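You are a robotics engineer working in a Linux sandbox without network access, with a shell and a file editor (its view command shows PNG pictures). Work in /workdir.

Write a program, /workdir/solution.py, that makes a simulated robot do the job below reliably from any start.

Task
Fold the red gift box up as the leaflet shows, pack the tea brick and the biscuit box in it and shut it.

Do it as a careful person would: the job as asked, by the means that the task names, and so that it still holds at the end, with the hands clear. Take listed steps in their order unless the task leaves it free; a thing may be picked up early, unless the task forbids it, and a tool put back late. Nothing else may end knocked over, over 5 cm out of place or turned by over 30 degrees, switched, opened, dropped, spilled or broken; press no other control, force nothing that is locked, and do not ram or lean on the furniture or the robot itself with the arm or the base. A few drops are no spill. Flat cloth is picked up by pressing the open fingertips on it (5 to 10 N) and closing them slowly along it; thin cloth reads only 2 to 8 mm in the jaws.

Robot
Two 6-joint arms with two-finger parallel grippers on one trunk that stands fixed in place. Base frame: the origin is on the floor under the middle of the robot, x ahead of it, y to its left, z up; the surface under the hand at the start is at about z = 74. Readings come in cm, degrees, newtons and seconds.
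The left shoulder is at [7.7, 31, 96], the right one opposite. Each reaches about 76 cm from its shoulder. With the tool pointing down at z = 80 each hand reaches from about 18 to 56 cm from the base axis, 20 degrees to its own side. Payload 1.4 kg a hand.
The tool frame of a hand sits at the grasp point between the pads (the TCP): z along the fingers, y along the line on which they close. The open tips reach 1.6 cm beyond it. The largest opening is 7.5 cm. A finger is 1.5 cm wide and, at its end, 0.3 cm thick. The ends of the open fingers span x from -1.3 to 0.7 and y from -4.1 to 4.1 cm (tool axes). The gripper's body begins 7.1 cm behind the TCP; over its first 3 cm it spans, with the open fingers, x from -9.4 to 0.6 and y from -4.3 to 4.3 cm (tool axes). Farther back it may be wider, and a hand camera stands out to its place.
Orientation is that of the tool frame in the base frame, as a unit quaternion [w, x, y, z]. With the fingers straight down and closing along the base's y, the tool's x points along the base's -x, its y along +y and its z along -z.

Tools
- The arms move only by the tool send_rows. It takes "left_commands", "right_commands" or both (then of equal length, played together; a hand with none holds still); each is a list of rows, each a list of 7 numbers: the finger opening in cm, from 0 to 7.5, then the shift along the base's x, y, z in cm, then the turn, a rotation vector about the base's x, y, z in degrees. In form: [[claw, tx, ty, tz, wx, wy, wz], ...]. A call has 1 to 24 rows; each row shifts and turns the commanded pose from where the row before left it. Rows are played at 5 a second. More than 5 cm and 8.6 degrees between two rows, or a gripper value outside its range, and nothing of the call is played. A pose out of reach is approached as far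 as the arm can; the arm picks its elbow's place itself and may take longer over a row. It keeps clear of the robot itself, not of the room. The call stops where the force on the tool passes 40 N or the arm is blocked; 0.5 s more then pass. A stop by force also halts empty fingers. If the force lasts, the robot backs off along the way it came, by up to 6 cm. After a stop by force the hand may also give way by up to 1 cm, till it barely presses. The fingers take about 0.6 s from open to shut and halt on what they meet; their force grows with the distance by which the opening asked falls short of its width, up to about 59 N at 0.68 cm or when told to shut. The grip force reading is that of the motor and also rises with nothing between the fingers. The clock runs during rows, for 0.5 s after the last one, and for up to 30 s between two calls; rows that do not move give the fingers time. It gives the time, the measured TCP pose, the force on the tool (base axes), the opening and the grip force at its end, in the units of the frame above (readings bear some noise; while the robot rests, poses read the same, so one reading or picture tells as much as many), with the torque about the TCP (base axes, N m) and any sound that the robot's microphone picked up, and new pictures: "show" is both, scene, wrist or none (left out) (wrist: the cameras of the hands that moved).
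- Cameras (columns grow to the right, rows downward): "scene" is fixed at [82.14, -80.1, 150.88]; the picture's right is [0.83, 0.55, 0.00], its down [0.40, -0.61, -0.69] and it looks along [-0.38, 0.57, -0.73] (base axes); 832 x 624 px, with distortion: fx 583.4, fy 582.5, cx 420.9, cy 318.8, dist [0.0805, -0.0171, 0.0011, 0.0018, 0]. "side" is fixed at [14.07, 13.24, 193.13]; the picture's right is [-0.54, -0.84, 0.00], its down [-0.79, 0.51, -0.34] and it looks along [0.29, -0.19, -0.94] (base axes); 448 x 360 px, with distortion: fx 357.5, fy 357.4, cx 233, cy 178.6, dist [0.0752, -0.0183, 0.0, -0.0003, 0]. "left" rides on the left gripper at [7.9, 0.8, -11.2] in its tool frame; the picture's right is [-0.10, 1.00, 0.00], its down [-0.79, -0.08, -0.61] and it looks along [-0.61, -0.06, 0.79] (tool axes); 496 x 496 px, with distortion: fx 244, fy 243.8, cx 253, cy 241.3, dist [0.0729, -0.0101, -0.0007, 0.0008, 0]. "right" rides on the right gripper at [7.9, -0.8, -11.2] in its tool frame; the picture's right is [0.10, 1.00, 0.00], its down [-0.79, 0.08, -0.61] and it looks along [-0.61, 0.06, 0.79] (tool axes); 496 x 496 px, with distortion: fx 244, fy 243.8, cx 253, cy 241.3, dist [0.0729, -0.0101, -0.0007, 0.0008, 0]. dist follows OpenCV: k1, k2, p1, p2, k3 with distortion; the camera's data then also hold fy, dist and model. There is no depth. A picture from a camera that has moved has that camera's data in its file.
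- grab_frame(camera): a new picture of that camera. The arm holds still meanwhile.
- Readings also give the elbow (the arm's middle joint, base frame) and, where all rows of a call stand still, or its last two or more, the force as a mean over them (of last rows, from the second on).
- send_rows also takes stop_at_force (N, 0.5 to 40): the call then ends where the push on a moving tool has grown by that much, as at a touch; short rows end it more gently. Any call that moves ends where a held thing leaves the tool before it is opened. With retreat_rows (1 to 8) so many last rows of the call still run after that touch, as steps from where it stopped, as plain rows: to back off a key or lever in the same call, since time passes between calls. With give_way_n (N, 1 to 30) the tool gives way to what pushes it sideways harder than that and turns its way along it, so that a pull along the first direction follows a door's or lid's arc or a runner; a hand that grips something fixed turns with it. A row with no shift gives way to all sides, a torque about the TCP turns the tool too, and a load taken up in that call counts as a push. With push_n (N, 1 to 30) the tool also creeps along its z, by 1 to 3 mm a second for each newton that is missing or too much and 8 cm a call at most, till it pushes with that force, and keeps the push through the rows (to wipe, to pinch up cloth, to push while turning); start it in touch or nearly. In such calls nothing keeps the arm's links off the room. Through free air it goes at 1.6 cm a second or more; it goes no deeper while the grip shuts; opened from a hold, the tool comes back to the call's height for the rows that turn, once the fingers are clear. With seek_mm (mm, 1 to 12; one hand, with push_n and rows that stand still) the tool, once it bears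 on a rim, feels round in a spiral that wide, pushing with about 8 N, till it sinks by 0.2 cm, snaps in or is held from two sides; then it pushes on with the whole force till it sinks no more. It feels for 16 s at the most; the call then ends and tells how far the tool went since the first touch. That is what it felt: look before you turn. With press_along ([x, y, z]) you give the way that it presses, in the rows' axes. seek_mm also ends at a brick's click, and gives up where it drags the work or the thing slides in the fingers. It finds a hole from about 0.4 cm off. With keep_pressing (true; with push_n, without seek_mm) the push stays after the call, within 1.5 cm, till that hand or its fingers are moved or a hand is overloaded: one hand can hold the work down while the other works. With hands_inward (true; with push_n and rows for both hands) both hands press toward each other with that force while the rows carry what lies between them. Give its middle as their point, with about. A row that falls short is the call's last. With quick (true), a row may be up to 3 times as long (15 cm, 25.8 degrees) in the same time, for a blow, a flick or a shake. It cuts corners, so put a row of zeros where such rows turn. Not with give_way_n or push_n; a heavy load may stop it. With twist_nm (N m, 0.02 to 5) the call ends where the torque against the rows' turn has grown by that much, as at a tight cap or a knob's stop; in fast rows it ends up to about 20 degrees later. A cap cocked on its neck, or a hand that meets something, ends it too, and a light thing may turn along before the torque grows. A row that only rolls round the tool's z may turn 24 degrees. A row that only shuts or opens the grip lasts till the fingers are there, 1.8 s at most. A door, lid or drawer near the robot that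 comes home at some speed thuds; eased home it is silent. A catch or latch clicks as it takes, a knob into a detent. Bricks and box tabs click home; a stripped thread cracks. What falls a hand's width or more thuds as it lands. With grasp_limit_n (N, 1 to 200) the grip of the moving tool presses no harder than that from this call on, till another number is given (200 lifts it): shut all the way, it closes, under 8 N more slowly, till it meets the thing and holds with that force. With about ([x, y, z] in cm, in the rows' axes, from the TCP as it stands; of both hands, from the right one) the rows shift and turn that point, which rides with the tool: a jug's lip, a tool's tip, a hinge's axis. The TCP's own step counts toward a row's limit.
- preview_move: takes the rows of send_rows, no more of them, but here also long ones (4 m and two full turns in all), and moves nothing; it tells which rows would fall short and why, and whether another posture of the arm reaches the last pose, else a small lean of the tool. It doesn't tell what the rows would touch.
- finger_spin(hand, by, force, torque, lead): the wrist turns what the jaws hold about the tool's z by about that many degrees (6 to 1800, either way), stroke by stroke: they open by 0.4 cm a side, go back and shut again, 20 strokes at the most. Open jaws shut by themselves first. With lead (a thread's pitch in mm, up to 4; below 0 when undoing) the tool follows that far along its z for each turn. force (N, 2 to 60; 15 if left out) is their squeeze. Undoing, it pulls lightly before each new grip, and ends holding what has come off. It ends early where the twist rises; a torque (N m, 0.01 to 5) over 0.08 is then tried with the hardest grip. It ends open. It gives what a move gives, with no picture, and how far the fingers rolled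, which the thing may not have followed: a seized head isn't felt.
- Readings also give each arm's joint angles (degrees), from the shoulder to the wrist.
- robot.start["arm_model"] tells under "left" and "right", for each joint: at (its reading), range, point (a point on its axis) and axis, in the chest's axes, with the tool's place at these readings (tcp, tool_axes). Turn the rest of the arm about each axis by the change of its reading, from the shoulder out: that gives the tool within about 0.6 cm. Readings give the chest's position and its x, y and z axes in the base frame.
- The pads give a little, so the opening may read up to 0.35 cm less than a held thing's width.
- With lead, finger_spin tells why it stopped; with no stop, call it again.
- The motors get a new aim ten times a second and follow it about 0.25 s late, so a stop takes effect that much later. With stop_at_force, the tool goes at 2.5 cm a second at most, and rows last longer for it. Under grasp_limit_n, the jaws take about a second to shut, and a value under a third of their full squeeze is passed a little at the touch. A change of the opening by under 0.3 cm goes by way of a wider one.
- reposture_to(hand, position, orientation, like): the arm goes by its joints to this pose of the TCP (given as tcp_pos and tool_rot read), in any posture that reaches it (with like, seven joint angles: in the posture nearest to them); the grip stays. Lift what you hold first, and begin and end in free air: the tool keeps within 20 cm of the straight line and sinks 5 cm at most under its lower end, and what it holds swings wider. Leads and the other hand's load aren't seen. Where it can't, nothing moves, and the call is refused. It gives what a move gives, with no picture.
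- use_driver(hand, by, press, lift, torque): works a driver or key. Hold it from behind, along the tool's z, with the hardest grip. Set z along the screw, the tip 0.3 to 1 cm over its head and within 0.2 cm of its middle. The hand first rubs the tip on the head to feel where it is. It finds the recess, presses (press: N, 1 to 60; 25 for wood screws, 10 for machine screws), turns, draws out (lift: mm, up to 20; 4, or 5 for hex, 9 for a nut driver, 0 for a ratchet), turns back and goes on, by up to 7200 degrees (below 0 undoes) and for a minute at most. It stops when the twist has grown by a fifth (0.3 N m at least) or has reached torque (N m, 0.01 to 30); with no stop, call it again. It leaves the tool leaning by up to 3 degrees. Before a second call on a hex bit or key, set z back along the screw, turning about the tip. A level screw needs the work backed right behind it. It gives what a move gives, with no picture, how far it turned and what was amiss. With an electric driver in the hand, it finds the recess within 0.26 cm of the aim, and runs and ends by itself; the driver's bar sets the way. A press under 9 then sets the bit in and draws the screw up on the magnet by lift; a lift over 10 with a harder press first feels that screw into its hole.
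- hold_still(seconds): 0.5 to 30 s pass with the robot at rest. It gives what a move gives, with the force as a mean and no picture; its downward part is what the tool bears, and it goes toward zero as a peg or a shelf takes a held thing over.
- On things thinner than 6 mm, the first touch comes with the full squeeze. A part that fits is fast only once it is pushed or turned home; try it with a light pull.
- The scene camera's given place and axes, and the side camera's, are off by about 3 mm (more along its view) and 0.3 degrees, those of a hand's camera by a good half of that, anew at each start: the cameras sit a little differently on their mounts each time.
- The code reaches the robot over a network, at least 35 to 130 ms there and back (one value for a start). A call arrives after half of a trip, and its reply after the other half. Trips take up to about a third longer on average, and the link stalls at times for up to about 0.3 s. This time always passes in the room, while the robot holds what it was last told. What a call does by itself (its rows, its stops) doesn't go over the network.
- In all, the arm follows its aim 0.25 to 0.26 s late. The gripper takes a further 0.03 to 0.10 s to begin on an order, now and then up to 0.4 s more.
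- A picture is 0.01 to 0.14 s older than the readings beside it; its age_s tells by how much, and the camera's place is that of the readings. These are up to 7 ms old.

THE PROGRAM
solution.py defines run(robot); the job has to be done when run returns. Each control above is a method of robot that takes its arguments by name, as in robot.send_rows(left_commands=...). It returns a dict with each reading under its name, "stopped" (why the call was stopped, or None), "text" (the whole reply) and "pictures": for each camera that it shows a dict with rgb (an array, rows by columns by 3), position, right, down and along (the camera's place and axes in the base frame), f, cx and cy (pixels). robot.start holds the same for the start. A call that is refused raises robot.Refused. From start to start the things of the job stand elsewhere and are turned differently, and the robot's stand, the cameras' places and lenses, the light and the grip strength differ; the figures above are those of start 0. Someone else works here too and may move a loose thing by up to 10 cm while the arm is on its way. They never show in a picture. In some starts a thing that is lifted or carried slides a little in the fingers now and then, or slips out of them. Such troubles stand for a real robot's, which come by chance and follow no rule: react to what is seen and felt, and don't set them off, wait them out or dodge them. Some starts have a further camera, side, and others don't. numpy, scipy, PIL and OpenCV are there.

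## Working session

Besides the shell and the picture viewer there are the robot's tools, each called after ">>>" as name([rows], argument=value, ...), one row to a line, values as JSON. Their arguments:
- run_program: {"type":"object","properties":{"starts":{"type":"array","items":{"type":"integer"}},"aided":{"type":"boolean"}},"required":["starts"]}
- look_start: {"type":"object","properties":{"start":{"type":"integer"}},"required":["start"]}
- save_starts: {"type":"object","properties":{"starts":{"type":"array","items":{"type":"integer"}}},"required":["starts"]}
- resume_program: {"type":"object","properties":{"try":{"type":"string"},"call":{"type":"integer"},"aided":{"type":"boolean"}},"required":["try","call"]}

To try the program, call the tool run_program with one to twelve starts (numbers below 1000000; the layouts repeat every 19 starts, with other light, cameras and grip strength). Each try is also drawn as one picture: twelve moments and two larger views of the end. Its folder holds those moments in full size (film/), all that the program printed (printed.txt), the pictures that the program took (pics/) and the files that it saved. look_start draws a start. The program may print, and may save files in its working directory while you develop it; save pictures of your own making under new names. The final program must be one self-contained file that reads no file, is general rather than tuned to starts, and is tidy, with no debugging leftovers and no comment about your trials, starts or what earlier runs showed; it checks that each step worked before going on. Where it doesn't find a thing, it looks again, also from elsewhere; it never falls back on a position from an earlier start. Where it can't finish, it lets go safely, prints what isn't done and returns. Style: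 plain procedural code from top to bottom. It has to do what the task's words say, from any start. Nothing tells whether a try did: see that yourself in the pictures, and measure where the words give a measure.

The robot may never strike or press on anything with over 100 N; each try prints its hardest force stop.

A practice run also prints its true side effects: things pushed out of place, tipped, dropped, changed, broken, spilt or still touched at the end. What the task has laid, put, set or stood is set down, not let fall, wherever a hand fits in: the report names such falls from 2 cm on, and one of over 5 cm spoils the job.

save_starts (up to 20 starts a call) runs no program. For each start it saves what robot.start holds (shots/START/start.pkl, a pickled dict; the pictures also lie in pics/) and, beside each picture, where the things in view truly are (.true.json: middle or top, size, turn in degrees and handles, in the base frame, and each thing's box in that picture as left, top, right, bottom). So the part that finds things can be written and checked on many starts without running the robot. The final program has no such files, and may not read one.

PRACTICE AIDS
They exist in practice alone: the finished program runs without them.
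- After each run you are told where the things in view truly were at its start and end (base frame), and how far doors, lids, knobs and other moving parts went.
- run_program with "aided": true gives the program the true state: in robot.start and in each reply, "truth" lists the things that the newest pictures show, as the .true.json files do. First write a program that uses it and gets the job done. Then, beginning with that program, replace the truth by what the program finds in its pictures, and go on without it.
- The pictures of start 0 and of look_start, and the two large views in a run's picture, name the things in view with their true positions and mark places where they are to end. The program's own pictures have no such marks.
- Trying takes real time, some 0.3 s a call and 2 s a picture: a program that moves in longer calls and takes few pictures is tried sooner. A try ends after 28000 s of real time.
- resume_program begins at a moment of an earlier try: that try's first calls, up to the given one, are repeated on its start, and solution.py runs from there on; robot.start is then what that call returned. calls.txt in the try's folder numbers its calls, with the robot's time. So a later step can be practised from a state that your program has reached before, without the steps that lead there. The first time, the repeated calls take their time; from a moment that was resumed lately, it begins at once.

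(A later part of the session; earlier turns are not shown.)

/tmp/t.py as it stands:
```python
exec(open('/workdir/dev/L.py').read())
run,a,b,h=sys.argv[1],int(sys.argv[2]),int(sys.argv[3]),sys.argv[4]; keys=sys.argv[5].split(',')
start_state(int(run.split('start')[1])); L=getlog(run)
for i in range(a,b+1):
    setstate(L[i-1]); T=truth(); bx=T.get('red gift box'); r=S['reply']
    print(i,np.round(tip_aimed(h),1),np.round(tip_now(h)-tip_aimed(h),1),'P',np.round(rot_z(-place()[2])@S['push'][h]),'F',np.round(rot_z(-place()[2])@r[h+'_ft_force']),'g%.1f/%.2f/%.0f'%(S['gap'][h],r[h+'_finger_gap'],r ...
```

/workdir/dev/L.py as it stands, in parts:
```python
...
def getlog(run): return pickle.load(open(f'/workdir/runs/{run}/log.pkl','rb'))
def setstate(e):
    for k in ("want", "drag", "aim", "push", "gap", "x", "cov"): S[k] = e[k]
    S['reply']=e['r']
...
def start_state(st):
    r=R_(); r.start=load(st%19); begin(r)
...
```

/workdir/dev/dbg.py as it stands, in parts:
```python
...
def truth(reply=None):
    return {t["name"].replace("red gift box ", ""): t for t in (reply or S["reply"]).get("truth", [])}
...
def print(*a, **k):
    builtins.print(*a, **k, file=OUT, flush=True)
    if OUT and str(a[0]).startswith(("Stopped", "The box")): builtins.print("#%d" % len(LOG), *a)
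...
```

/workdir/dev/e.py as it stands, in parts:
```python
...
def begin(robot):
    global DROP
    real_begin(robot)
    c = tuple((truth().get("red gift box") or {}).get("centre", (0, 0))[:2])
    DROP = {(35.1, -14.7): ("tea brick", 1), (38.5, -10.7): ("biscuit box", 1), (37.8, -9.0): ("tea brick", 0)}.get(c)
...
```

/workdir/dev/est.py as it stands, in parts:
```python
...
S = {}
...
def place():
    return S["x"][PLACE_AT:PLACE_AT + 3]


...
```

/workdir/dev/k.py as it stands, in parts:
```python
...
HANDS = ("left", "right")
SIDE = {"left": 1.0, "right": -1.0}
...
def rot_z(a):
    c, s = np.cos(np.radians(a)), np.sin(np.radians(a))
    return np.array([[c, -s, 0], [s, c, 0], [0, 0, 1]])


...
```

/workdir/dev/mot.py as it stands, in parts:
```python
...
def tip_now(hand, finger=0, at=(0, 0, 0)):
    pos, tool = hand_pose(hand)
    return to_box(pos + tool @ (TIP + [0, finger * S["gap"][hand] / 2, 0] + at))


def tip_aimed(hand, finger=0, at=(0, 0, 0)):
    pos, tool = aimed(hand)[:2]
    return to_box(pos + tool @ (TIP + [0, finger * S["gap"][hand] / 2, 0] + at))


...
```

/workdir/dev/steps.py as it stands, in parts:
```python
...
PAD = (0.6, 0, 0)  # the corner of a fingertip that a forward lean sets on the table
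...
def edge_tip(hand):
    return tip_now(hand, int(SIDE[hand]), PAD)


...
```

```bash
cd /workdir; python3 /tmp/t.py 066_start85 173 188 left F; echo; python3 /tmp/t.py 066_start85 181 190 right F; echo; python3 /tmp/t.py 066_start85 250 260 right Ro,Rt,Ri,B;  python3 /tmp/t.py 066_start85 250 260 left Ro,Rt,Ri,B; sed -n 174,178p runs/066_start85/calls.txt | cut -c1-600
```

```text
173 [-3.3 21.2 17. ] [ 0.3 -0.  -0.1] P [0. 0. 0.] F [ 1. -0.  1.] g4.0/4.02/0 F=23 (38.2, 10.2, 74.1, -3.0, 0)
174 [-9.4  5.4  9.5] [ 0.2 -0.2  0. ] P [0. 0. 0.] F [ 3. -0. -0.] g7.5/7.49/0 F=23 (38.2, 10.2, 74.1, -3.0, 0)
175 [-9.5  5.3  2.5] [-0.2  0.3 -0.4] P [0. 0. 0.] F [-1.  0.  3.] g7.5/7.49/0 F=23 (38.2, 10.2, 74.1, -3.0, 0)
176 [-8.1  5.1  2.3] [-0.  0. -0.] P [0. 0. 0.] F [ 2. -1. -2.] g7.5/7.49/0 F=23 (38.3, 10.2, 74.1, -3.0, 0)
177 [-8.1  5.1  2.3] [ 0. -0.  0.] P [0. 0. 0.] F [ 1.  0. -0.] g7.5/7.49/0 F=23 (38.4, 10.1, 74.1, -3.0, 0)
178 [-8.2  5.   9.5] [ 0.2 -0.   0.4] P [0. 0. 0.] F [ 1. -0. -3.] g7.5/7.49/0 F=25 (38.5, 10.0, 74.2, -3.0, 0)
179 [-3.4 21.2 17. ] [ 0.  -0.2  0. ] P [0. 0. 0.] F [-2. -1. -0.] g7.5/7.49/0 F=25 (38.5, 10.0, 74.2, -3.0, 0)
180 [-3.4 21.2 17. ] [ 0.  -0.2  0.1] P [0. 0. 0.] F [-2. -1. -1.] g7.5/7.49/0 F=25 (38.5, 10.0, 74.2, -3.0, 0)
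181 [-3.4 21.2 17. ] [ 0.1 -0.1  0.1] P [0. 0. 0.] F [-2. -1. -1.] g7.5/7.49/0 F=25 (38.5, 10.0, 74.2, -3.0, 0)
182 [-3.4 21.2 17. ] [ 0.1 -0.1  0.1] P [0. 0. 0.] F [-2. -1. -1.] g7.5/7.49/0 F=25 (38.5, 10.0, 74.1, -3.0, 0)
183 [-3.4 21.2 17. ] [ 0.1 -0.1  0.1] P [0. 0. 0.] F [-2. -1. -0.] g7.5/7.49/0 F=25 (38.5, 10.0, 74.1, -3.0, 0)
184 [-9.4  5.4  9.5] [ 0.2 -0.   0.5] P [0. 0. 0.] F [ 3. -0. -1.] g7.5/7.49/0 F=25 (38.5, 10.0, 74.1, -3.0, 0)
185 [-9.5  5.3  2.5] [-0.1  0.3 -0. ] P [0. 0. 0.] F [ 1. -1.  1.] g7.5/7.49/0 F=25 (38.5, 10.0, 74.1, -3.0, 0)
186 [-8.   5.1  2.2] [ 0.3 -0.1  0.5] P [3. 0. 0.] F [-5.  0.  0.] g7.5/7.49/0 F=27 (38.5, 10.0, 74.1, -3.0, 0)
187 [-7.8  5.3  3. ] [ 0.6 -0.2  0.5] P [ 7. -2. -5.] F [-6.  0.  0.] g7.5/7.49/0 F=36 (38.5, 10.0, 74.1, -3.0, 0)
188 [-7.2  5.3  4.3] [ 1.1 -0.2  0.6] P [ 9. -2. -8.] F [-2. -1. -3.] g7.5/7.49/0 F=50 (38.6, 10.0, 74.1, -3.0, 0)

181 [ 2.6 -4.5  1.3] [-0.  -0.7 -0.8] P [0. 0. 0.] F [ 1. -1.  2.] g0.0/0.00/43 F=25 (38.5, 10.0, 74.2, -3.0, 0)
182 [ 2.6 -4.5  0.5] [-0.1 -0.8 -0.2] P [ 0.  0. -3.] F [-2. -4.  9.] g0.0/0.00/43 F=25 (38.5, 10.0, 74.1, -3.0, 0)
183 [ 2.6 -4.5  0.5] [-0.5 -1.3 -1.2] P [  0.   0. -22.] F [ 0. -5. 29.] g0.0/0.00/43 F=25 (38.5, 10.0, 74.1, -3.0, 0)
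184 [ 2.6 -4.5  0.5] [-0.5 -1.3 -1.2] P [  0.   0. -22.] F [-0. -5. 29.] g0.0/0.00/43 F=25 (38.5, 10.0, 74.1, -3.0, 0)
185 [ 2.6 -4.5  0.5] [-0.5 -1.3 -1.2] P [  0.   0. -22.] F [-0. -4. 28.] g0.0/0.00/44 F=25 (38.5, 10.0, 74.1, -3.0, 0)
186 [ 2.6 -4.5  0.5] [-0.5 -1.2 -1.2] P [  0.   0. -22.] F [ 0. -4. 29.] g0.0/0.00/43 F=27 (38.5, 10.0, 74.1, -3.0, 0)
187 [ 2.6 -4.5  0.5] [-0.5 -1.2 -1.2] P [  0.   0. -22.] F [ 1. -4. 29.] g0.0/0.00/43 F=36 (38.5, 10.0, 74.1, -3.0, 0)
188 [ 2.6 -4.5  0.5] [-0.5 -1.2 -1.2] P [  0.   0. -22.] F [ 0. -4. 28.] g0.0/0.00/42 F=50 (38.6, 10.0, 74.1, -3.0, 0)
189 [ 2.6 -4.5  0.5] [-0.5 -1.2 -1.2] P [  0.   0. -22.] F [-0. -5. 29.] g0.0/0.00/43 F=51 (38.6, 10.0, 74.1, -3.0, 0)
190 [ 2.6 -4.5  0.5] [-0.5 -1.2 -1.2] P [  0.   0. -22.] F [ 0. -3. 29.] g0.0/0.00/43 F=54 (38.6, 10.0, 74.1, -3.0, 0)

250 [-0.4 -5.2  9.5] [-0.2 -0.8 -0.7] P [0. 0. 0.] F [-0.  0. -2.] g0.0/0.01/43 B=46 Ro=0 Rt=4 (38.0, 10.1, 74.1, -5.0, 0)
251 [ -2.9 -21.1  17. ] [-0.1 -0.7 -0.7] P [0. 0. 0.] F [1. 2. 1.] g0.0/0.01/43 Ri=12 Ro=0 Rt=4 (38.0, 10.1, 74.1, -5.0, 0)
252 [ -2.9 -21.1  17. ] [-0.1 -0.7 -0.7] P [0. 0. 0.] F [1. 1. 0.] g0.0/0.01/43 B=46 Ri=12 (38.0, 10.1, 74.1, -5.0, 0)
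253 [ -2.9 -21.1  17. ] [-0.1 -0.7 -0.7] P [0. 0. 0.] F [1. 1. 1.] g0.0/0.01/44 B=46 Ri=12 (38.0, 10.1, 74.1, -5.0, 0)
254 [ -2.9 -21.1  17. ] [-0.1 -0.7 -0.7] P [0. 0. 0.] F [0. 2. 0.] g0.0/0.01/43 B=46 Ri=12 Ro=0 (38.0, 10.1, 74.1, -5.0, 0)
255 [ -2.9 -21.1  17. ] [-0.1 -0.7 -0.7] P [0. 0. 0.] F [1. 2. 1.] g0.0/0.01/44 B=46 Ri=12 Ro=0 (38.0, 10.1, 74.1, -5.0, 0)
256 [ -1.4 -26.    5. ] [-0.4 -0.8 -1.1] P [0. 0. 0.] F [-0.  2.  2.] g0.0/0.01/43 B=46 Ri=12 Ro=0 Rt=4 (38.0, 10.1, 74.1, -5.0, 0)
257 [ -2.  -25.6   0.6] [-0.1 -0.  -0. ] P [0. 0. 0.] F [-0. -1. -1.] g0.0/0.01/0 B=46 Ri=12 Ro=0 Rt=4 (38.0, 10.0, 74.1, -5.0, 0)
258 [ -2.  -25.6   0.6] [-0.2  0.6  0.4] P [0. 0. 0.] F [-3. -2.  8.] g3.0/2.92/0 B=46 Ri=12 Ro=0 Rt=4 (38.1, 10.5, 74.1, -6.0, 0)
259 [ -2.  -25.5   9.5] [-0.  -0.2 -0. ] P [0. 0. 0.] F [-1.  1. -2.] g3.0/2.97/0 B=46 Ri=12 Rt=4 (38.1, 10.6, 74.1, -6.0, 0)
260 [ -2.9 -21.6  17. ] [ 0.2 -0.4 -0.6] P [0. 0. 0.] F [-0. -1. -1.] g3.0/2.97/0 Ri=12 Ro=0 Rt=4 (38.1, 10.6, 74.1, -6.0, 0)
250 [6.2 9.  9.5] [-0.  -0.1  0. ] P [0. 0. 0.] F [-3.  1. -1.] g4.0/3.95/0 B=46 Ro=0 Rt=4 (38.0, 10.1, 74.1, -5.0, 0)
251 [-3.7 20.8 17. ] [ 0.3 -0.2  0.5] P [0. 0. 0.] F [2. 0. 1.] g4.0/3.95/0 Ri=12 Ro=0 Rt=4 (38.0, 10.1, 74.1, -5.0, 0)
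252 [-0.4  4.2  8. ] [ 0.1 -0.   0.2] P [0. 0. 0.] F [-2.  0.  0.] g0.0/0.00/43 B=46 Ri=12 (38.0, 10.1, 74.1, -5.0, 0)
253 [-0.5  4.   1.3] [-0.   0.1  0.1] P [0. 0. 0.] F [0. 0. 1.] g0.0/0.00/43 B=46 Ri=12 (38.0, 10.1, 74.1, -5.0, 0)
254 [-0.5  4.   0.5] [-0.6  0.4 -0.3] P [ 0.  0. -3.] F [-0.  0.  3.] g0.0/0.00/42 B=46 Ri=12 Ro=0 (38.0, 10.1, 74.1, -5.0, 0)
255 [-0.5  4.   0.5] [-0.7  0.6 -0.5] P [  0.   0. -24.] F [-1.  2. 26.] g0.0/0.00/43 B=46 Ri=12 Ro=0 (38.0, 10.1, 74.1, -5.0, 0)
256 [-0.5  4.   0.5] [-0.7  0.6 -0.6] P [  0.   0. -24.] F [-1.  3. 27.] g0.0/0.00/43 B=46 Ri=12 Ro=0 Rt=4 (38.0, 10.1, 74.1, -5.0, 0)
257 [-1.1  4.3  0.2] [-0.  0. -0.] P [0. 0. 0.] F [1. 1. 4.] g0.0/0.00/43 B=46 Ri=12 Ro=0 Rt=4 (38.0, 10.0, 74.1, -5.0, 0)
258 [-1.1  4.3  0.2] [ 0.2 -0.5  0.3] P [0. 0. 0.] F [ 2. -0.  1.] g3.0/2.98/0 B=46 Ri=12 Ro=0 Rt=4 (38.1, 10.5, 74.1, -6.0, 0)
259 [-1.1  4.2  9.5] [-0.3  0.2 -0.2] P [0. 0. 0.] F [-0.  1. -2.] g3.0/2.99/0 B=46 Ri=12 Rt=4 (38.1, 10.6, 74.1, -6.0, 0)
260 [-3.3 20.5 17. ] [-0.3  0.1 -0.2] P [0. 0. 0.] F [ 1. -1.  0.] g3.0/2.99/0 Ri=12 Ro=0 Rt=4 (38.1, 10.6, 74.1, -6.0, 0)
174 310.9 s send_rows
175 312.5 s send_rows
176 313.7 s send_rows
177 315.7 s send_rows
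178 317.4 s send_rows
```

```bash
cd /workdir; for f in runs/06[3-6]_*/log.txt; do grep -H -v "^ \|^#\|^==\|^tea\|^bisc\|^The box" $f | cut -c1-190; done; cat runs/066_start85/printed.txt | tail; ls runs/066_start85
```

```text
runs/063_start56/log.txt:right side wall: the box is not to be made out
runs/063_start56/log.txt:Stopped: the box is not to be made out. Not done: rolling the side walls, packing the goods, shutting the lid.
runs/063_start57/log.txt:left side wall: the left wall's tabs did not click
runs/063_start57/log.txt:Stopped: the lid does not go all the way down. Not done: shutting the lid.
runs/063_start58/log.txt:Stopped: an item lies out of reach. Not done: laying out the blank, folding the walls and ears, rolling the side walls, packing the goods, shutting the lid.
runs/064_start57/log.txt:DIVERGED 530.7 528.8
runs/065_start60/log.txt:Stopped: the lid does not go all the way down. Not done: shutting the lid.
runs/065_start61/log.txt:back: the left hand is held back
runs/065_start61/log.txt:back: the left hand is held back
runs/065_start61/log.txt:back: the left hand is held back
runs/065_start67/log.txt:Stopped: the blank lies out of reach. Not done: laying out the blank, folding the walls and ears, rolling the side walls, packing the goods, shutting the lid.
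runs/065_start76/log.txt:back: the left hand is held back
runs/066_start67/log.txt:back: the left hand is held back
runs/066_start78/log.txt:back: the left hand is held back
runs/066_start78/log.txt:back: the left hand is held back
runs/066_start78/log.txt:back: the left hand is held back
runs/066_start78/log.txt:Stopped: the back does not stay folded. Not done: folding the walls and ears, rolling the side walls, packing the goods, shutting the lid.
runs/066_start85/log.txt:front: stopped in row 2 (right hand): the force on the tool passed its limit at 40 N (the readings are from after the stop); the commanded pose is now the measured o
runs/066_start85/log.txt:right outer: stopped in row 5 (right hand): the force on the tool passed its limit at 40 N (the readings are from after the stop); the commanded pose is now the meas
runs/066_start86/log.txt:back: the left hand is held back
runs/066_start86/log.txt:right side wall: the right wall's tabs did not click
runs/066_start86/log.txt:left side wall: the left wall's tabs did not click
runs/066_start86/log.txt:left side wall: stopped in row 4 (left hand): the force on the tool passed its limit at 40 N (the readings are from after the stop); the commanded pose is now the me
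runs/066_start86/log.txt:left side wall: the left wall's tabs did not click
runs/066_start86/log.txt:Stopped: the left side wall does not stay rolled in. Not done: rolling the side walls, packing the goods, shutting the lid.
#422 The box is folded, packed and shut.
calls.txt
film
film.png
log.pkl
log.txt
pics
printed.txt
solution.py
```

```bash
cd /workdir; for r in 066_start67 066_start86 065_start76 066_start84 066_start88; do echo == $r; awk '/== crease_back_wall/{p=1} /== bend_side/{p=0} p' runs/$r/log.txt | cut -c1-130 | sed 's/ [LR][FB]e=[0-9-]*//g; s/ [LR][oti]=[0-9-]*//g' | head -30; done
```

```text
== 066_start67
== crease_back_wall left #178 t=366
   pinch back ear 21.0 F=86 
 #186 l [8.2 9.3 3.9] [-0.2  0.2 -0.2] [-2. -0.  0.] F [ 7. -1. -1.] g0.21 F=86 B=18
 #187 l [6.9 9.3 4.4] [-0.2  0.2 -0.3] [-2. -0. -1.] F [ 7. -0. -1.] g0.21 F=86 B=37
 #188 l [5.5 9.3 4.5] [-0.4  0.3 -0.4] [-2. -0. -1.] F [4. 0. 2.] g0.21 F=86 B=55
   free F=86 B=24 
   pinch back ear 21.0 F=86 B=24 
 #194 l [6.6 9.5 4.5] [ 0.2  0.3 -0.1] [-2. -0. -2.] F [7. 0. 1.] g0.21 F=86 B=39
 #195 l [5.3 9.3 4.5] [1.  0.2 0.7] [-2. -0. -3.] F [4. 0. 4.] g0.21 F=86 B=56
 #196 l [4.  9.3 4.1] [0.7 0.2 0.9] [-1. -1. -5.] F [1. 1. 7.] g0.21 F=86 B=73
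 #197 l [3.  9.3 3.4] [0.3 0.1 0.9] [ 2. -2. -9.] F [-9.  3. 21.] g0.21 F=86 B=90
back: the left hand is held back
   doubt back 33.0 0.0 -200.9 -343.4 -468.5 
#200 look 0.95 [38.6 10.1 -0.5] ([38.6, 10.3], 0.0, 0) F 89/? B 34/? LFe 88/90 LBe 93/91 Lt 3/5 Li 15/11 RFe 89/81 RBe 95/92 Rt 3/
== crease_back_wall left #200 t=406
   eased grip_ear 1047 left [ 12.  77.  14. 103.  87.  14.] 6.9
   pinch back ear 19.0 F=86 B=33 
 #208 l [6.5 9.3 4.5] [0.1 0.1 0.1] [-2.  0. -2.] F [ 7. -1.  4.] g0.19 F=86 B=49
 #209 l [5.3 9.3 4.5] [0.2 0.1 0.2] [-2. -0. -3.] F [ 5. -0.  3.] g0.19 F=86 B=66
 #210 l [4.  9.3 4.1] [0.1 0.1 0.2] [-0. -0. -5.] F [2. 0. 5.] g0.19 F=86 B=82
 #211 l [3.  9.3 3.4] [0.6 0.  0.5] [ 2. -1. -7.] F [ 0.  2. 12.] g0.19 F=86 B=92
   free F=86 B=47 
   doubt back 46.0 0.0 -217.8 -375.2 -497.8 -599.9 
#216 look 0.96 [38.7 10.1 -0.5] ([38.6, 10.3], 0.0, 0) F 88/? B 47/? LFe 88/90 LBe 93/91 Lt 3/5 Li 15/11 RFe 89/81 RBe 95/92 Rt 3/
== 066_start86
== crease_back_wall left #182 t=371
   pinch back ear 23.0 F=87 
 #190 l [8.2 9.4 3.9] [-0.1  0.1 -0.6] [-2. -0.  0.] F [ 6. -1. -1.] g0.23 F=87 B=19
 #191 l [6.9 9.4 4.4] [-0.4  0.4 -0.6] [-3.  0.  1.] F [ 6.  0. -4.] g0.23 F=87 B=37
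 #192 l [5.5 9.4 4.5] [-0.4  0.5 -0.5] [-3. -0.  0.] F [ 5.  1. -2.] g0.23 F=87 B=56
   free F=87 B=24 
   pinch back ear 22.0 F=87 B=23 
 #198 l [6.6 9.6 4.5] [-0.   0.4 -0.4] [-2. -0. -2.] F [ 8. -1.  2.] g0.22 F=87 B=39
 #199 l [5.3 9.4 4.5] [0.9 0.3 0.6] [-2. -1. -2.] F [5. 0. 3.] g0.22 F=87 B=56
 #200 l [4.1 9.4 4.1] [0.6 0.2 0.9] [-1. -1. -4.] F [2. 1. 6.] g0.22 F=87 B=73
 #201 l [3.  9.4 3.4] [0.4 0.2 1. ] [ 2. -2. -9.] F [-9.  2. 19.] g0.22 F=87 B=91
back: the left hand is held back
   doubt back 33.0 0.0 -218.1 -365.7 -505.3 
#204 look 0.93 [38.3  9.8 -0.3] ([38.6, 9.6], 0.0, 0) F 88/? B 33/? LFe 92/90 LBe 92/91 Lt 3/4 Li 19/15 RFe 88/78 RBe 94/92 Rt 3/5
== crease_back_wall left #204 t=411
   eased grip_ear 1047 left [ 12.  78.  14. 103.  87.  15.] 7.3
   pinch back ear 20.0 F=86 B=32 
 #212 l [6.5 9.4 4.5] [-0.3  0.3 -0.4] [-2. -0. -2.] F [ 7. -1. -0.] g0.20 F=86 B=47
 #213 l [5.3 9.4 4.5] [0.5 0.  0.2] [-2. -0. -2.] F [5. 0. 2.] g0.20 F=86 B=64
 #214 l [4.1 9.4 4.1] [0.4 0.  0.3] [-1. -0. -4.] F [ 3. -1.  4.] g0.20 F=86 B=81
 #215 l [3.  9.4 3.4] [ 0.8 -0.   0.6] [ 1. -1. -5.] F [3. 2. 5.] g0.21 F=86 B=92
   free F=86 B=46 
   doubt back 46.0 0.0 -216.4 -388.3 -532.0 -649.2 
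#220 look 0.93 [38.3  9.8 -0.6] ([38.7, 9.7], -1.0, 0) F 88/? B 47/? LFe 92/90 LBe 92/91 Lt 3/4 Li 19/15 RFe 87/78 RBe 94/92 Rt 3/
== 065_start76
== crease_back_wall left #173 t=363
   pinch back ear 21.0 F=88 
 #181 l [8.2 9.2 3.9] [-0.1  0.3 -0.3] [-2. -0.  0.] F [6. 0. 1.] g0.21 F=88 B=19
 #182 l [6.9 9.2 4.5] [ 0.   0.3 -0.3] [-3. -0. -0.] F [ 7.  0. -1.] g0.21 F=88 B=38
 #183 l [5.5 9.2 4.6] [ 0.   0.4 -0.3] [-3. -1. -1.] F [3. 1. 1.] g0.21 F=88 B=56
   free F=88 B=25 
   eased grip_ear 1045 left [12. 74. 35. 91. 87. 14.] 1.6
   pinch back ear 20.0 F=88 B=25 
 #189 l [6.7 9.4 4.5] [0.8 0.1 0.9] [-2.  0. -2.] F [ 6. -1.  7.] g0.20 F=88 B=42
 #190 l [5.3 9.2 4.5] [0.1 0.4 0.5] [-2. -0. -6.] F [ 3. -1. 11.] g0.20 F=88 B=58
 #191 l [4.1 9.2 4.2] [-0.1  0.4  0.5] [-0. -1. -9.] F [-5.  3. 20.] g0.20 F=88 B=76
 #192 l [3.  9.2 3.5] [0.3 0.3 0.4] [  4.  -2. -14.] F [-9.  3. 24.] g0.22 F=88 B=92
back: the left hand is held back
   doubt back 33.0 0.0 -211.0 -368.0 -518.3 
#195 look 0.92 [37.5 10.1 -0.8] ([37.2, 9.6], 0.0, 0) F 90/? B 35/? LFe 92/91 LBe 94/92 Lt 3/3 Li 15/13 RFe 87/84 RBe 95/93 Rt 3/4
== crease_back_wall left #195 t=402
   eased grip_ear 1044 left [ 12.  78.  14. 107.  87.  14.] 9.9
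   eased grip_ear 1045 left [13. 78. 25. 96. 87. 14.] 2.7
   eased grip_ear 1046 left [13. 78. 25. 96. 87. 14.] 2.7
   pinch back ear 19.0 F=87 B=34 
 #203 l [6.6 9.2 4.5] [0.1 0.2 0.4] [-2. -0. -2.] F [ 4. -0.  7.] g0.19 F=87 B=52
 #204 l [5.3 9.3 4.5] [-0.4  0.3 -0.1] [-2. -0. -4.] F [3. 1. 8.] g0.19 F=87 B=68
 #205 l [4.1 9.3 4.2] [-0.3  0.3 -0.1] [ 0. -1. -6.] F [0. 0. 7.] g0.19 F=87 B=85
 #206 l [3.  9.3 3.5] [0.5 0.3 0.2] [ 2. -1. -7.] F [2. 3. 8.] g0.20 F=87 B=92
   free F=87 B=46 
   doubt back 46.0 0.0 -215.7 -398.7 -535.7 -664.1 
#211 look 0.92 [37.5 10.1 -1. ] ([37.2, 9.7], -1.0, 0) F 89/? B 46/? LFe 93/91 LBe 94/90 Lt 3/3 Li 15/13 RFe 87/84 RBe 95/93 Rt 3/
== 066_start84
== crease_back_wall left #168 t=346
   pinch back ear 22.0 F=88 
 #176 l [8.2 9.3 3.9] [-0.3  0.2 -0.3] [-2.  0.  0.] F [ 6. -0. -1.] g0.22 F=88 B=19
 #177 l [6.9 9.3 4.4] [-0.5  0.4 -0.4] [-2. -0. -1.] F [ 7.  0. -2.] g0.22 F=88 B=38
 #178 l [5.5 9.3 4.5] [-0.4  0.4 -0.6] [-1. -1. -2.] F [2. 2. 1.] g0.22 F=88 B=55
   free F=88 B=24 
   pinch back ear 21.0 F=88 B=24 
 #184 l [6.6 9.5 4.5] [-0.3  0.3  0.2] [-2. -0. -2.] F [ 7. -2.  3.] g0.20 F=88 B=41
 #185 l [5.3 9.3 4.5] [-0.3  0.4  0.1] [-1. -0. -4.] F [ 4. -0.  6.] g0.20 F=88 B=58
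 #186 l [4.1 9.3 4.2] [-0.3  0.3  0.1] [ 1. -1. -6.] F [2. 1. 5.] g0.20 F=88 B=75
 #187 l [3.  9.3 3.4] [-0.4  0.3 -0. ] [ 4. -2. -9.] F [-4.  1.  9.] g0.20 F=88 B=91
   free F=88 B=46 
   doubt back 46.0 0.0 -177.1 -330.1 -449.8 -574.2 
#192 look 0.92 [37.8 10.4 -0.4] ([37.6, 10.1], 0.0, 0) F 87/? B 46/? LFe 88/90 LBe 93/90 Lt 3/4 Li 14/12 RFe 87/90 RBe 93/92 Rt 3/
== 066_start88
== crease_back_wall left #160 t=338
   pinch back ear 19.0 F=87 
 #168 l [8.2 9.3 3.9] [-0.3  0.3 -0.8] [-2.  0.  0.] F [ 7. -1. -4.] g0.19 F=87 B=19
 #169 l [6.9 9.3 4.4] [-0.6  0.6 -0.7] [-3. -0.  1.] F [ 5. -0. -5.] g0.19 F=87 B=37
 #170 l [5.5 9.3 4.5] [-0.6  0.6 -0.8] [-3. -1.  1.] F [ 4.  0. -1.] g0.19 F=87 B=56
   free F=87 B=24 
   pinch back ear 21.0 F=87 B=23 
 #176 l [6.6 9.5 4.5] [ 0.2  0.6 -0.2] [-2.  0. -2.] F [ 7. -1.  3.] g0.20 F=87 B=39
 #177 l [5.3 9.3 4.5] [0.8 0.5 0.7] [-2. -1. -3.] F [4. 2. 6.] g0.20 F=87 B=56
 #178 l [4.  9.3 4.1] [0.5 0.4 1.1] [-1. -2. -5.] F [-0.  3. 13.] g0.18 F=87 B=73
 #179 l [3.  9.3 3.4] [ 1.  -0.   1.1] [  3.  -3. -11.] F [-10.   3.  21.] g0.22 F=86 B=91
   free F=86 B=45 
   doubt back 46.0 0.0 -173.9 -358.0 -493.4 -621.9 
#184 look 0.90 [38.5 10.7 -3.1] ([38.8, 10.5], -3.0, 0) F 88/? B 45/? LFe 92/90 LBe 93/91 Lt 3/4 Li 15/12 RFe 88/90 RBe 94/92 Rt 3
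```

```bash
cd /workdir; cat > /tmp/x1.py <<'E'
exec(open('/workdir/dev/L.py').read())
import glob,os
for run in sorted(glob.glob(sys.argv[1])):
    run=os.path.basename(run); start_state(int(run.split('start')[1])); L=getlog(run); out=[]
    for i,l in enumerate(L):
        setstate(l); r=l['r']
        if r['stopped']: out.append('\n   STOP %d %s\n'%(i+1,r['stopped'][:70]))
        if l['shown'] and all(np.linalg.norm(tip_aimed(h)-[-3,21*SIDE[h],17])<1.5 for h in HANDS):
            out.append('%d:%s|%s'%(i+1,*[','.join('%.1f'%v for v in tip_now(h)-tip_aimed(h)) for h in HANDS]))
    print(run,' '.join(out[:2]+[o for o in out[2:-3] if 'STOP' in o]+out[-3:]))
E
python3 /tmp/x1.py 'runs/066_*'
```

```text
066_start62 82:0.0,-0.1,0.0|0.1,0.1,0.0 93:-0.1,-0.1,0.0|-0.0,-0.1,-0.0 
   STOP 206 stopped in row 3 (right hand): the held thing left the tool; the comma
 
   STOP 231 stopped in row 3 (left hand): the held thing left the tool; the comman
 313:0.1,-0.0,0.1|-0.4,-0.2,-0.4 330:0.2,0.0,0.1|-0.5,-0.2,-0.6 
   STOP 336 stopped in row 3 (left hand): the held thing left the tool; the comman

066_start67 105:0.1,0.1,0.2|-0.1,0.1,-0.0 116:0.0,-0.0,0.2|0.0,-0.0,-0.1 
   STOP 267 stopped in row 3 (left hand): the held thing left the tool; the comman
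 330:-0.1,-0.0,-0.0|-0.2,-0.2,-0.3 348:0.1,-0.0,-0.0|-0.4,-0.4,-0.5 364:0.0,-0.1,0.1|-0.2,-0.3,-0.5
066_start77 94:-0.0,0.2,-0.2|0.1,-0.1,0.0 105:-0.1,-0.0,-0.0|0.2,0.1,0.1 339:-0.3,0.2,0.0|0.3,0.1,-0.3 
   STOP 349 stopped in row 3 (left hand): the held thing left the tool; the comman
 
   STOP 350 stopped in row 3 (left hand): the held thing left the tool; the comman

066_start78 106:-0.0,-0.1,-0.0|-0.0,-0.0,-0.2 117:0.1,-0.1,0.1|-0.1,-0.1,-0.2 190:0.1,-0.1,0.1|-0.1,-0.0,-0.1 202:-0.0,-0.1,-0.0|-0.2,0.0,-0.1 214:-0.2,-0.1,0.0|-0.1,-0.1,-0.1
066_start83 96:-0.1,0.2,0.1|0.1,0.1,-0.0 107:-0.0,-0.1,0.1|0.1,-0.1,-0.0 
   STOP 244 stopped in row 3 (left hand): the held thing left the tool; the comman
 308:-0.2,0.1,-0.0|-0.3,-0.2,-0.2 326:0.0,0.0,0.2|-0.4,-0.3,-0.3 342:-0.2,0.2,0.1|-0.3,-0.3,-0.5
066_start84 95:-0.2,0.0,0.1|-0.0,-0.0,0.0 106:-0.2,0.2,0.0|-0.1,-0.2,-0.1 
   STOP 219 stopped in row 3 (right hand): the held thing left the tool; the comma
 324:0.0,0.1,-0.1|-0.1,-0.4,0.1 340:-0.2,-0.1,-0.0|0.0,-0.3,-0.3 
   STOP 350 stopped in row 5 (left hand): the held thing left the tool; the comman

066_start85 144:0.1,-0.0,-0.2|-0.3,0.0,-0.0 155:0.0,-0.1,-0.2|0.0,0.1,0.0 
   STOP 176 stopped in row 2 (right hand): the force on the tool passed its limit 
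 
   STOP 257 stopped in row 5 (right hand): the force on the tool passed its limit 
 372:-0.1,0.3,-0.1|-0.0,-0.5,-0.1 390:-0.3,0.3,-0.2|0.0,-0.4,-0.2 406:-0.1,0.4,-0.0|0.0,-0.5,-0.3
066_start86 109:0.0,0.0,0.1|-0.1,-0.2,-0.0 120:0.0,-0.1,0.1|0.0,-0.1,0.1 
   STOP 247 stopped in row 3 (right hand): the held thing left the tool; the comma
 339:-0.2,-0.2,-0.1|-0.0,0.1,-0.1 
   STOP 346 stopped in row 4 (left hand): the force on the tool passed its limit a
 352:-0.9,-0.5,-0.8|-0.5,0.2,-0.3
066_start87 107:0.0,0.1,0.2|-0.0,0.1,0.2 118:-0.1,0.0,0.1|-0.1,-0.2,-0.0 
   STOP 231 stopped in row 3 (right hand): the held thing left the tool; the comma
 
   STOP 258 stopped in row 3 (left hand): the held thing left the tool; the comman
 321:-0.1,0.2,0.1|-0.2,-0.2,-0.2 339:-0.1,0.0,0.0|-0.3,-0.2,-0.3 355:0.1,0.1,-0.0|-0.1,-0.2,-0.0
066_start88 87:-0.0,0.1,-0.0|-0.2,0.0,0.1 98:-0.3,0.2,-0.1|-0.0,-0.3,-0.1 
   STOP 211 stopped in row 3 (right hand): the held thing left the tool; the comma
 299:-0.1,-0.2,-0.1|0.1,-0.1,-0.0 316:-0.1,-0.1,0.1|-0.1,-0.3,-0.2 333:-0.1,-0.2,-0.1|0.1,-0.0,-0.2
066_start89 105:0.1,-0.1,0.1|-0.0,0.3,-0.3 116:-0.0,0.1,-0.1|-0.0,-0.2,-0.0 
   STOP 253 stopped in row 3 (left hand): the held thing left the tool; the comman
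 333:0.3,-0.2,0.1|-0.3,-0.2,-0.2 350:0.3,-0.0,0.3|-0.3,-0.1,-0.6 
   STOP 356 stopped in row 3 (left hand): the held thing left the tool; the comman

066_start90 128:-0.1,0.1,-0.1|0.0,-0.2,-0.1 139:0.1,-0.1,-0.2|0.1,-0.1,0.0 
   STOP 252 stopped in row 3 (right hand): the held thing left the tool; the comma
 
   STOP 253 stopped in row 1 (right hand): the held thing left the tool; the comma
 
   STOP 254 stopped in row 1 (right hand): the held thing left the tool; the comma
 
   STOP 281 stopped in row 3 (left hand): the held thing left the tool; the comman
 
   STOP 282 stopped in row 2 (left hand): the held thing left the tool; the comman
 364:0.4,-0.1,0.3|-0.2,-0.3,-0.3 380:0.3,-0.3,0.2|-0.0,-0.2,-0.2 
   STOP 388 stopped in row 1 (left hand): the held thing left the tool; the comman
```

```bash
cd /workdir; cat > /tmp/x2.py <<'E'
exec(open('/workdir/dev/L.py').read())
run,a,b=sys.argv[1],int(sys.argv[2]),int(sys.argv[3]); start_state(int(run.split('start')[1])); L=getlog(run)
for i in range(a,b+1):
    setstate(L[i-1]); bx=truth().get('red gift box')
    print(i,np.round(place(),1),*['%s aim %s now %s P %s'%(h[0],np.round(tip_aimed(h,int(SIDE[h]),PAD),1),np.round(edge_tip(h),1),np.round(rot_z(-place()[2])@S['push'][h],1)) for h in HANDS],bx and (*bx['centre'][:2],bx['yaw']+90))
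E
python3 /tmp/x2.py 066_start85 36 61; echo; python3 /tmp/x2.py 066_start85 99 114; grep -c "ends" runs/06[56]_*/log.txt | tr '\n' ' '
```

```text
36 [ 33.   11.2 -38.9] l aim [ 8.3 16.2  0. ] now [ 7.9 16.  -0.3] P [ 0.  0. -3.] r aim [  8.3 -16.2   0. ] now [  8.1 -17.   -0. ] P [ 0.  0. -3.] (32.7, 11.3, -39.0)
37 [ 31.7   9.7 -38.9] l aim [ 8.3 15.   0. ] now [ 8.3 14.7 -0.2] P [-0. -5. -4.] r aim [  8.1 -15.   -0. ] now [  8.1 -14.9   0. ] P [ 0.  2. -5.] (31.5, 9.9, -40.0)
38 [ 31.7   9.7 -38.9] l aim [ 8.3 15.   0. ] now [ 8.2 14.6 -0.3] P [-0. -6. -5.] r aim [  8.3 -15.    0. ] now [  8.3 -14.8   0.1] P [ 0.  6. -5.] (31.6, 9.8, -40.0)
39 [ 31.2  11.2 -32.4] l aim [ 8.4 14.8 -0. ] now [10.2 13.1 -0.3] P [-2.1 -4.7 -4.5] r aim [  8.3 -15.    0. ] now [  7.9 -16.4  -0. ] P [ 2.3  7.  -6.7] (31.5, 9.9, -39.0)
40 [ 31.2  11.1 -19.4] l aim [ 8.3 15.   0. ] now [ 9.5 13.8 -0.3] P [-2.1 -4.7 -4.5] r aim [  8.3 -15.    0. ] now [  7.1 -15.6  -0. ] P [ 2.3  7.  -6.2] (31.5, 11.1, -26.0)
41 [31.2 11.  -6.5] l aim [ 8.3 15.   0. ] now [ 9.3 14.1 -0.3] P [-2.1 -4.7 -4.5] r aim [  8.3 -15.    0. ] now [  6.6 -15.1   0. ] P [ 2.3  7.  -5.3] (31.3, 11.6, -14.0)
42 [33.6 11.   0. ] l aim [ 8.3 15.   0. ] now [ 8.2 14.1 -0.3] P [ 2.5 -6.  -4.5] r aim [  8.3 -15.    0. ] now [  5.5 -15.2  -0. ] P [ 2.5  6.  -4.7] (32.3, 11.6, -7.0)
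43 [38.3 11.   0. ] l aim [ 8.3 15.   0. ] now [ 6.2 14.3 -0.3] P [ 2.5 -6.  -4.5] r aim [  8.3 -15.    0. ] now [  5.5 -15.   -0.1] P [ 2.5  6.  -4.5] (36.0, 11.1, -2.0)
44 [38.3 11.   0. ] l aim [ 8.3 17.5  0.3] now [ 7.5 17.3  0.1] P [0. 0. 0.] r aim [  8.3 -17.5   0.3] now [  7.4 -17.3   0.1] P [0. 0. 0.] (36.2, 11.2, -2.0)
45 [36.4 11.1 -2.4] l aim [ 9.4 17.8  8.3] now [ 9.1 17.7  8.1] P [0. 0. 0.] r aim [ 10.9 -17.    8.3] now [ 10.7 -16.7   8.2] P [0. 0. 0.] (36.2, 11.2, -2.0)
46 [36.4 11.1 -2.5] l aim [ 8.3 16.4  5. ] now [ 8.2 16.3  4.9] P [0. 0. 0.] r aim [  8.5 -16.3   5. ] now [  8.2 -16.5   4.7] P [0. 0. 0.] (36.2, 11.2, -2.0)
47 [36.4 11.1 -2.5] l aim [ 8.3 16.2  1. ] now [ 8.  16.1  0.8] P [0. 0. 0.] r aim [  8.3 -16.2   1. ] now [  8.1 -16.4   0.9] P [0. 0. 0.] (36.2, 11.2, -2.0)
48 [36.4 11.1 -2.5] l aim [ 8.3 16.2  0. ] now [ 7.7 16.1 -0.3] P [ 0.  0. -3.] r aim [  8.3 -16.2   0. ] now [  7.8 -16.5  -0. ] P [ 0.  0. -3.] (36.2, 11.2, -2.0)
49 [36.3  9.6 -2.5] l aim [ 8.3 15.   0. ] now [ 7.7 16.1 -0.3] P [-0. -5. -4.] r aim [  8.2 -14.8  -0. ] now [  7.7 -14.8   0. ] P [ 0.  2. -5.] (36.2, 11.1, -2.0)
50 [36.3  9.6 -2.5] l aim [ 8.3 15.   0. ] now [ 7.7 16.1 -0.3] P [ 0. -6. -5.] r aim [  8.3 -15.    0. ] now [  7.7 -14.6   0.1] P [-0.  6. -5.] (36.2, 11.1, -2.0)
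51 [38.3 11.   0. ] l aim [ 8.3 14.8  0. ] now [ 6.6 14.4 -0.3] P [ 1.5 -4.  -4.5] r aim [  8.4 -15.2   0. ] now [  6.1 -15.   -0. ] P [ 2.1  7.4 -4.5] (36.3, 11.1, -2.0)
52 [38.3 11.   0. ] l aim [ 8.3 17.5  0.3] now [ 7.8 17.5 -0.1] P [0. 0. 0.] r aim [  8.2 -17.3   0.3] now [  7.5 -17.2   0.1] P [0. 0. 0.] (36.6, 11.3, -3.0)
53 [36.8 11.2 -2.6] l aim [ 9.  17.7  8.3] now [ 8.8 17.7  8. ] P [0. 0. 0.] r aim [ 10.5 -17.    8.3] now [ 10.2 -16.8   8.2] P [0. 0. 0.] (36.6, 11.3, -3.0)
54 [36.8 11.2 -2.7] l aim [ 8.3 16.4  5. ] now [ 8.4 16.5  4.9] P [0. 0. 0.] r aim [  8.5 -16.4   5. ] now [  8.3 -16.4   4.7] P [0. 0. 0.] (36.6, 11.3, -3.0)
55 [36.8 11.2 -2.7] l aim [ 8.3 16.2  1. ] now [ 8.1 16.2  0.7] P [0. 0. 0.] r aim [  8.3 -16.2   1. ] now [  8.2 -16.3   0.8] P [0. 0. 0.] (36.6, 11.3, -3.0)
56 [36.8 11.2 -2.7] l aim [ 8.3 16.2  0. ] now [ 7.8 16.1 -0.3] P [ 0.  0. -3.] r aim [  8.3 -16.2   0. ] now [  7.9 -16.4  -0. ] P [ 0.  0. -3.] (36.6, 11.3, -3.0)
57 [36.7  9.8 -2.7] l aim [ 8.3 15.   0. ] now [ 7.9 16.8 -0.3] P [-0. -5. -4.] r aim [  8.2 -14.8  -0. ] now [  7.8 -14.7   0. ] P [-0.  2. -5.] (36.6, 11.2, -3.0)
58 [36.7  9.8 -2.7] l aim [ 8.3 15.   0. ] now [ 7.9 16.2 -0.3] P [ 0. -6. -5.] r aim [  8.3 -15.    0. ] now [  7.8 -14.6   0. ] P [-0.  6. -5.] (36.6, 11.1, -3.0)
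59 [38.3 11.   0. ] l aim [ 8.3 14.7  0. ] now [ 7.3 14.2 -0.3] P [ 1.2 -3.8 -4.5] r aim [  8.4 -15.2   0. ] now [  6.2 -15.2  -0. ] P [ 2.   7.4 -4.5] (36.7, 10.9, -3.0)
60 [38.3 11.   0. ] l aim [ 8.3 17.5  0.3] now [ 7.9 17.4 -0.2] P [0. 0. 0.] r aim [  8.2 -17.3   0.3] now [  7.2 -17.    0.1] P [0. 0. 0.] (36.7, 11.0, -3.0)
61 [37.  10.9 -2.9] l aim [ 8.7 18.   8.3] now [ 8.7 18.   8. ] P [0. 0. 0.] r aim [ 10.4 -16.7   8.3] now [ 10.  -16.2   8. ] P [0. 0. 0.] (36.7, 11.0, -3.0)

99 [37.8 10.9 -2.8] l aim [ 8.3 16.4  5. ] now [ 8.1 16.3  4.5] P [0. 0. 0.] r aim [  8.5 -16.4   5. ] now [  8.5 -16.4   5.1] P [0. 0. 0.] (37.6, 10.9, -3.0)
100 [37.8 10.9 -2.8] l aim [ 8.3 16.2  1. ] now [ 8.1 16.2  0.6] P [0. 0. 0.] r aim [  8.3 -16.2   1. ] now [  8.1 -16.2   0.9] P [0. 0. 0.] (37.6, 10.9, -3.0)
101 [37.8 10.9 -2.8] l aim [ 8.3 16.2  0. ] now [ 7.8 16.2 -0.3] P [ 0.  0. -3.] r aim [  8.3 -16.2   0. ] now [  7.9 -16.4  -0. ] P [ 0.  0. -3.] (37.6, 10.9, -3.0)
102 [37.7  9.4 -2.8] l aim [ 8.3 15.   0. ] now [ 7.9 16.7 -0.3] P [ 0. -5. -4.] r aim [  8.2 -14.8  -0. ] now [  7.7 -14.7   0. ] P [-0.  2. -5.] (37.6, 10.8, -3.0)
103 [37.7  9.4 -2.8] l aim [ 8.3 15.   0. ] now [ 7.9 16.3 -0.3] P [-0. -6. -5.] r aim [  8.3 -15.    0. ] now [  7.7 -14.6   0. ] P [ 0.  6. -5.] (37.6, 10.8, -3.0)
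104 [38.3 11.   0. ] l aim [ 8.3 14.8  0. ] now [ 8.2 13.9 -0.2] P [-0.2 -3.5 -4.5] r aim [  8.4 -15.2   0. ] now [  7.  -15.5   0. ] P [ 1.4  8.1 -4.5] (37.6, 10.4, -3.0)
105 [38.3 11.   0. ] l aim [ 8.3 17.5  0.3] now [ 7.8 17.4 -0.1] P [0. 0. 0.] r aim [  8.2 -17.3   0.3] now [  7.5 -17.    0.1] P [0. 0. 0.] (37.6, 10.5, -3.0)
106 [37.9 10.5 -2.7] l aim [ 7.9 18.4  8.3] now [ 7.8 18.3  8.1] P [0. 0. 0.] r aim [  9.4 -16.3   8.3] now [  9.1 -16.1   8. ] P [0. 0. 0.] (37.6, 10.5, -3.0)
107 [37.9 10.5 -2.7] l aim [ 8.3 16.4  5. ] now [ 8.2 16.2  4.8] P [0. 0. 0.] r aim [  8.4 -16.4   5. ] now [  8.4 -16.5   4.8] P [0. 0. 0.] (37.6, 10.5, -3.0)
108 [37.9 10.5 -2.7] l aim [ 8.3 16.2  1. ] now [ 8.2 16.   0.8] P [0. 0. 0.] r aim [  8.3 -16.2   1. ] now [  8.1 -16.2   0.8] P [0. 0. 0.] (37.6, 10.5, -3.0)
109 [37.9 10.5 -2.7] l aim [ 8.3 16.2  0. ] now [ 7.9 16.  -0.3] P [ 0.  0. -3.] r aim [  8.3 -16.2  -0. ] now [  7.8 -16.4  -0. ] P [ 0.  0. -3.] (37.6, 10.5, -3.0)
110 [37.8  9.  -2.7] l aim [ 8.3 15.   0. ] now [ 8.  15.5 -0.3] P [-0. -5. -4.] r aim [  8.2 -14.8  -0. ] now [  7.6 -14.7   0. ] P [-0.  2. -5.] (37.6, 9.9, -3.0)
111 [37.8  9.  -2.7] l aim [ 8.3 15.   0. ] now [ 8.  15.4 -0.3] P [ 0. -6. -5.] r aim [  8.3 -15.   -0. ] now [  7.6 -14.6   0.1] P [-0.  6. -5.] (37.6, 9.9, -3.0)
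112 [38.3 11.   0. ] l aim [ 8.3 14.8  0. ] now [ 8.2 13.8 -0.2] P [-0.2 -3.5 -4.5] r aim [  8.4 -15.2   0. ] now [  7.  -15.6  -0. ] P [ 1.2  8.2 -4.5] (37.8, 10.4, -3.0)
113 [38.3 11.   0. ] l aim [ 8.3 17.5  0.3] now [ 7.9 17.4 -0.1] P [0. 0. 0.] r aim [  8.2 -17.3   0.3] now [  7.5 -16.6   0.1] P [0. 0. 0.] (37.8, 10.4, -3.0)
114 [38.  10.4 -2.6] l aim [ 7.8 18.4  8.3] now [ 7.8 18.4  8.2] P [0. 0. 0.] r aim [  9.2 -16.3   8.3] now [  8.9 -16.    8. ] P [0. 0. 0.] (37.8, 10.4, -3.0)
runs/065_start60/log.txt:4 runs/065_start61/log.txt:3 runs/065_start62/log.txt:2 runs/065_start63/log.txt:7 runs/065_start64/log.txt:4 runs/065_start65/log.txt:3 runs/065_start66/log.txt:4 runs/065_start67/log.txt:5 runs/065_start68/log.txt:4 runs/065_start69/log.txt:2 runs/065_start75/log.txt:2 runs/065_start76/log.txt:4 runs/066_start62/log.txt:1 runs/066_start67/log.txt:4 runs/066_start77/log.txt:3 runs/066_start78/log.txt:4 runs/066_start83/log.txt:3 runs/066_start84/log.txt:3 runs/066_start85/log.txt:9 runs/066_start86/log.txt:3 runs/066_start87/log.txt:3 runs/066_start88/log.txt:2 runs/066_start89/log.txt:4 runs/066_start90/log.txt:7 
```

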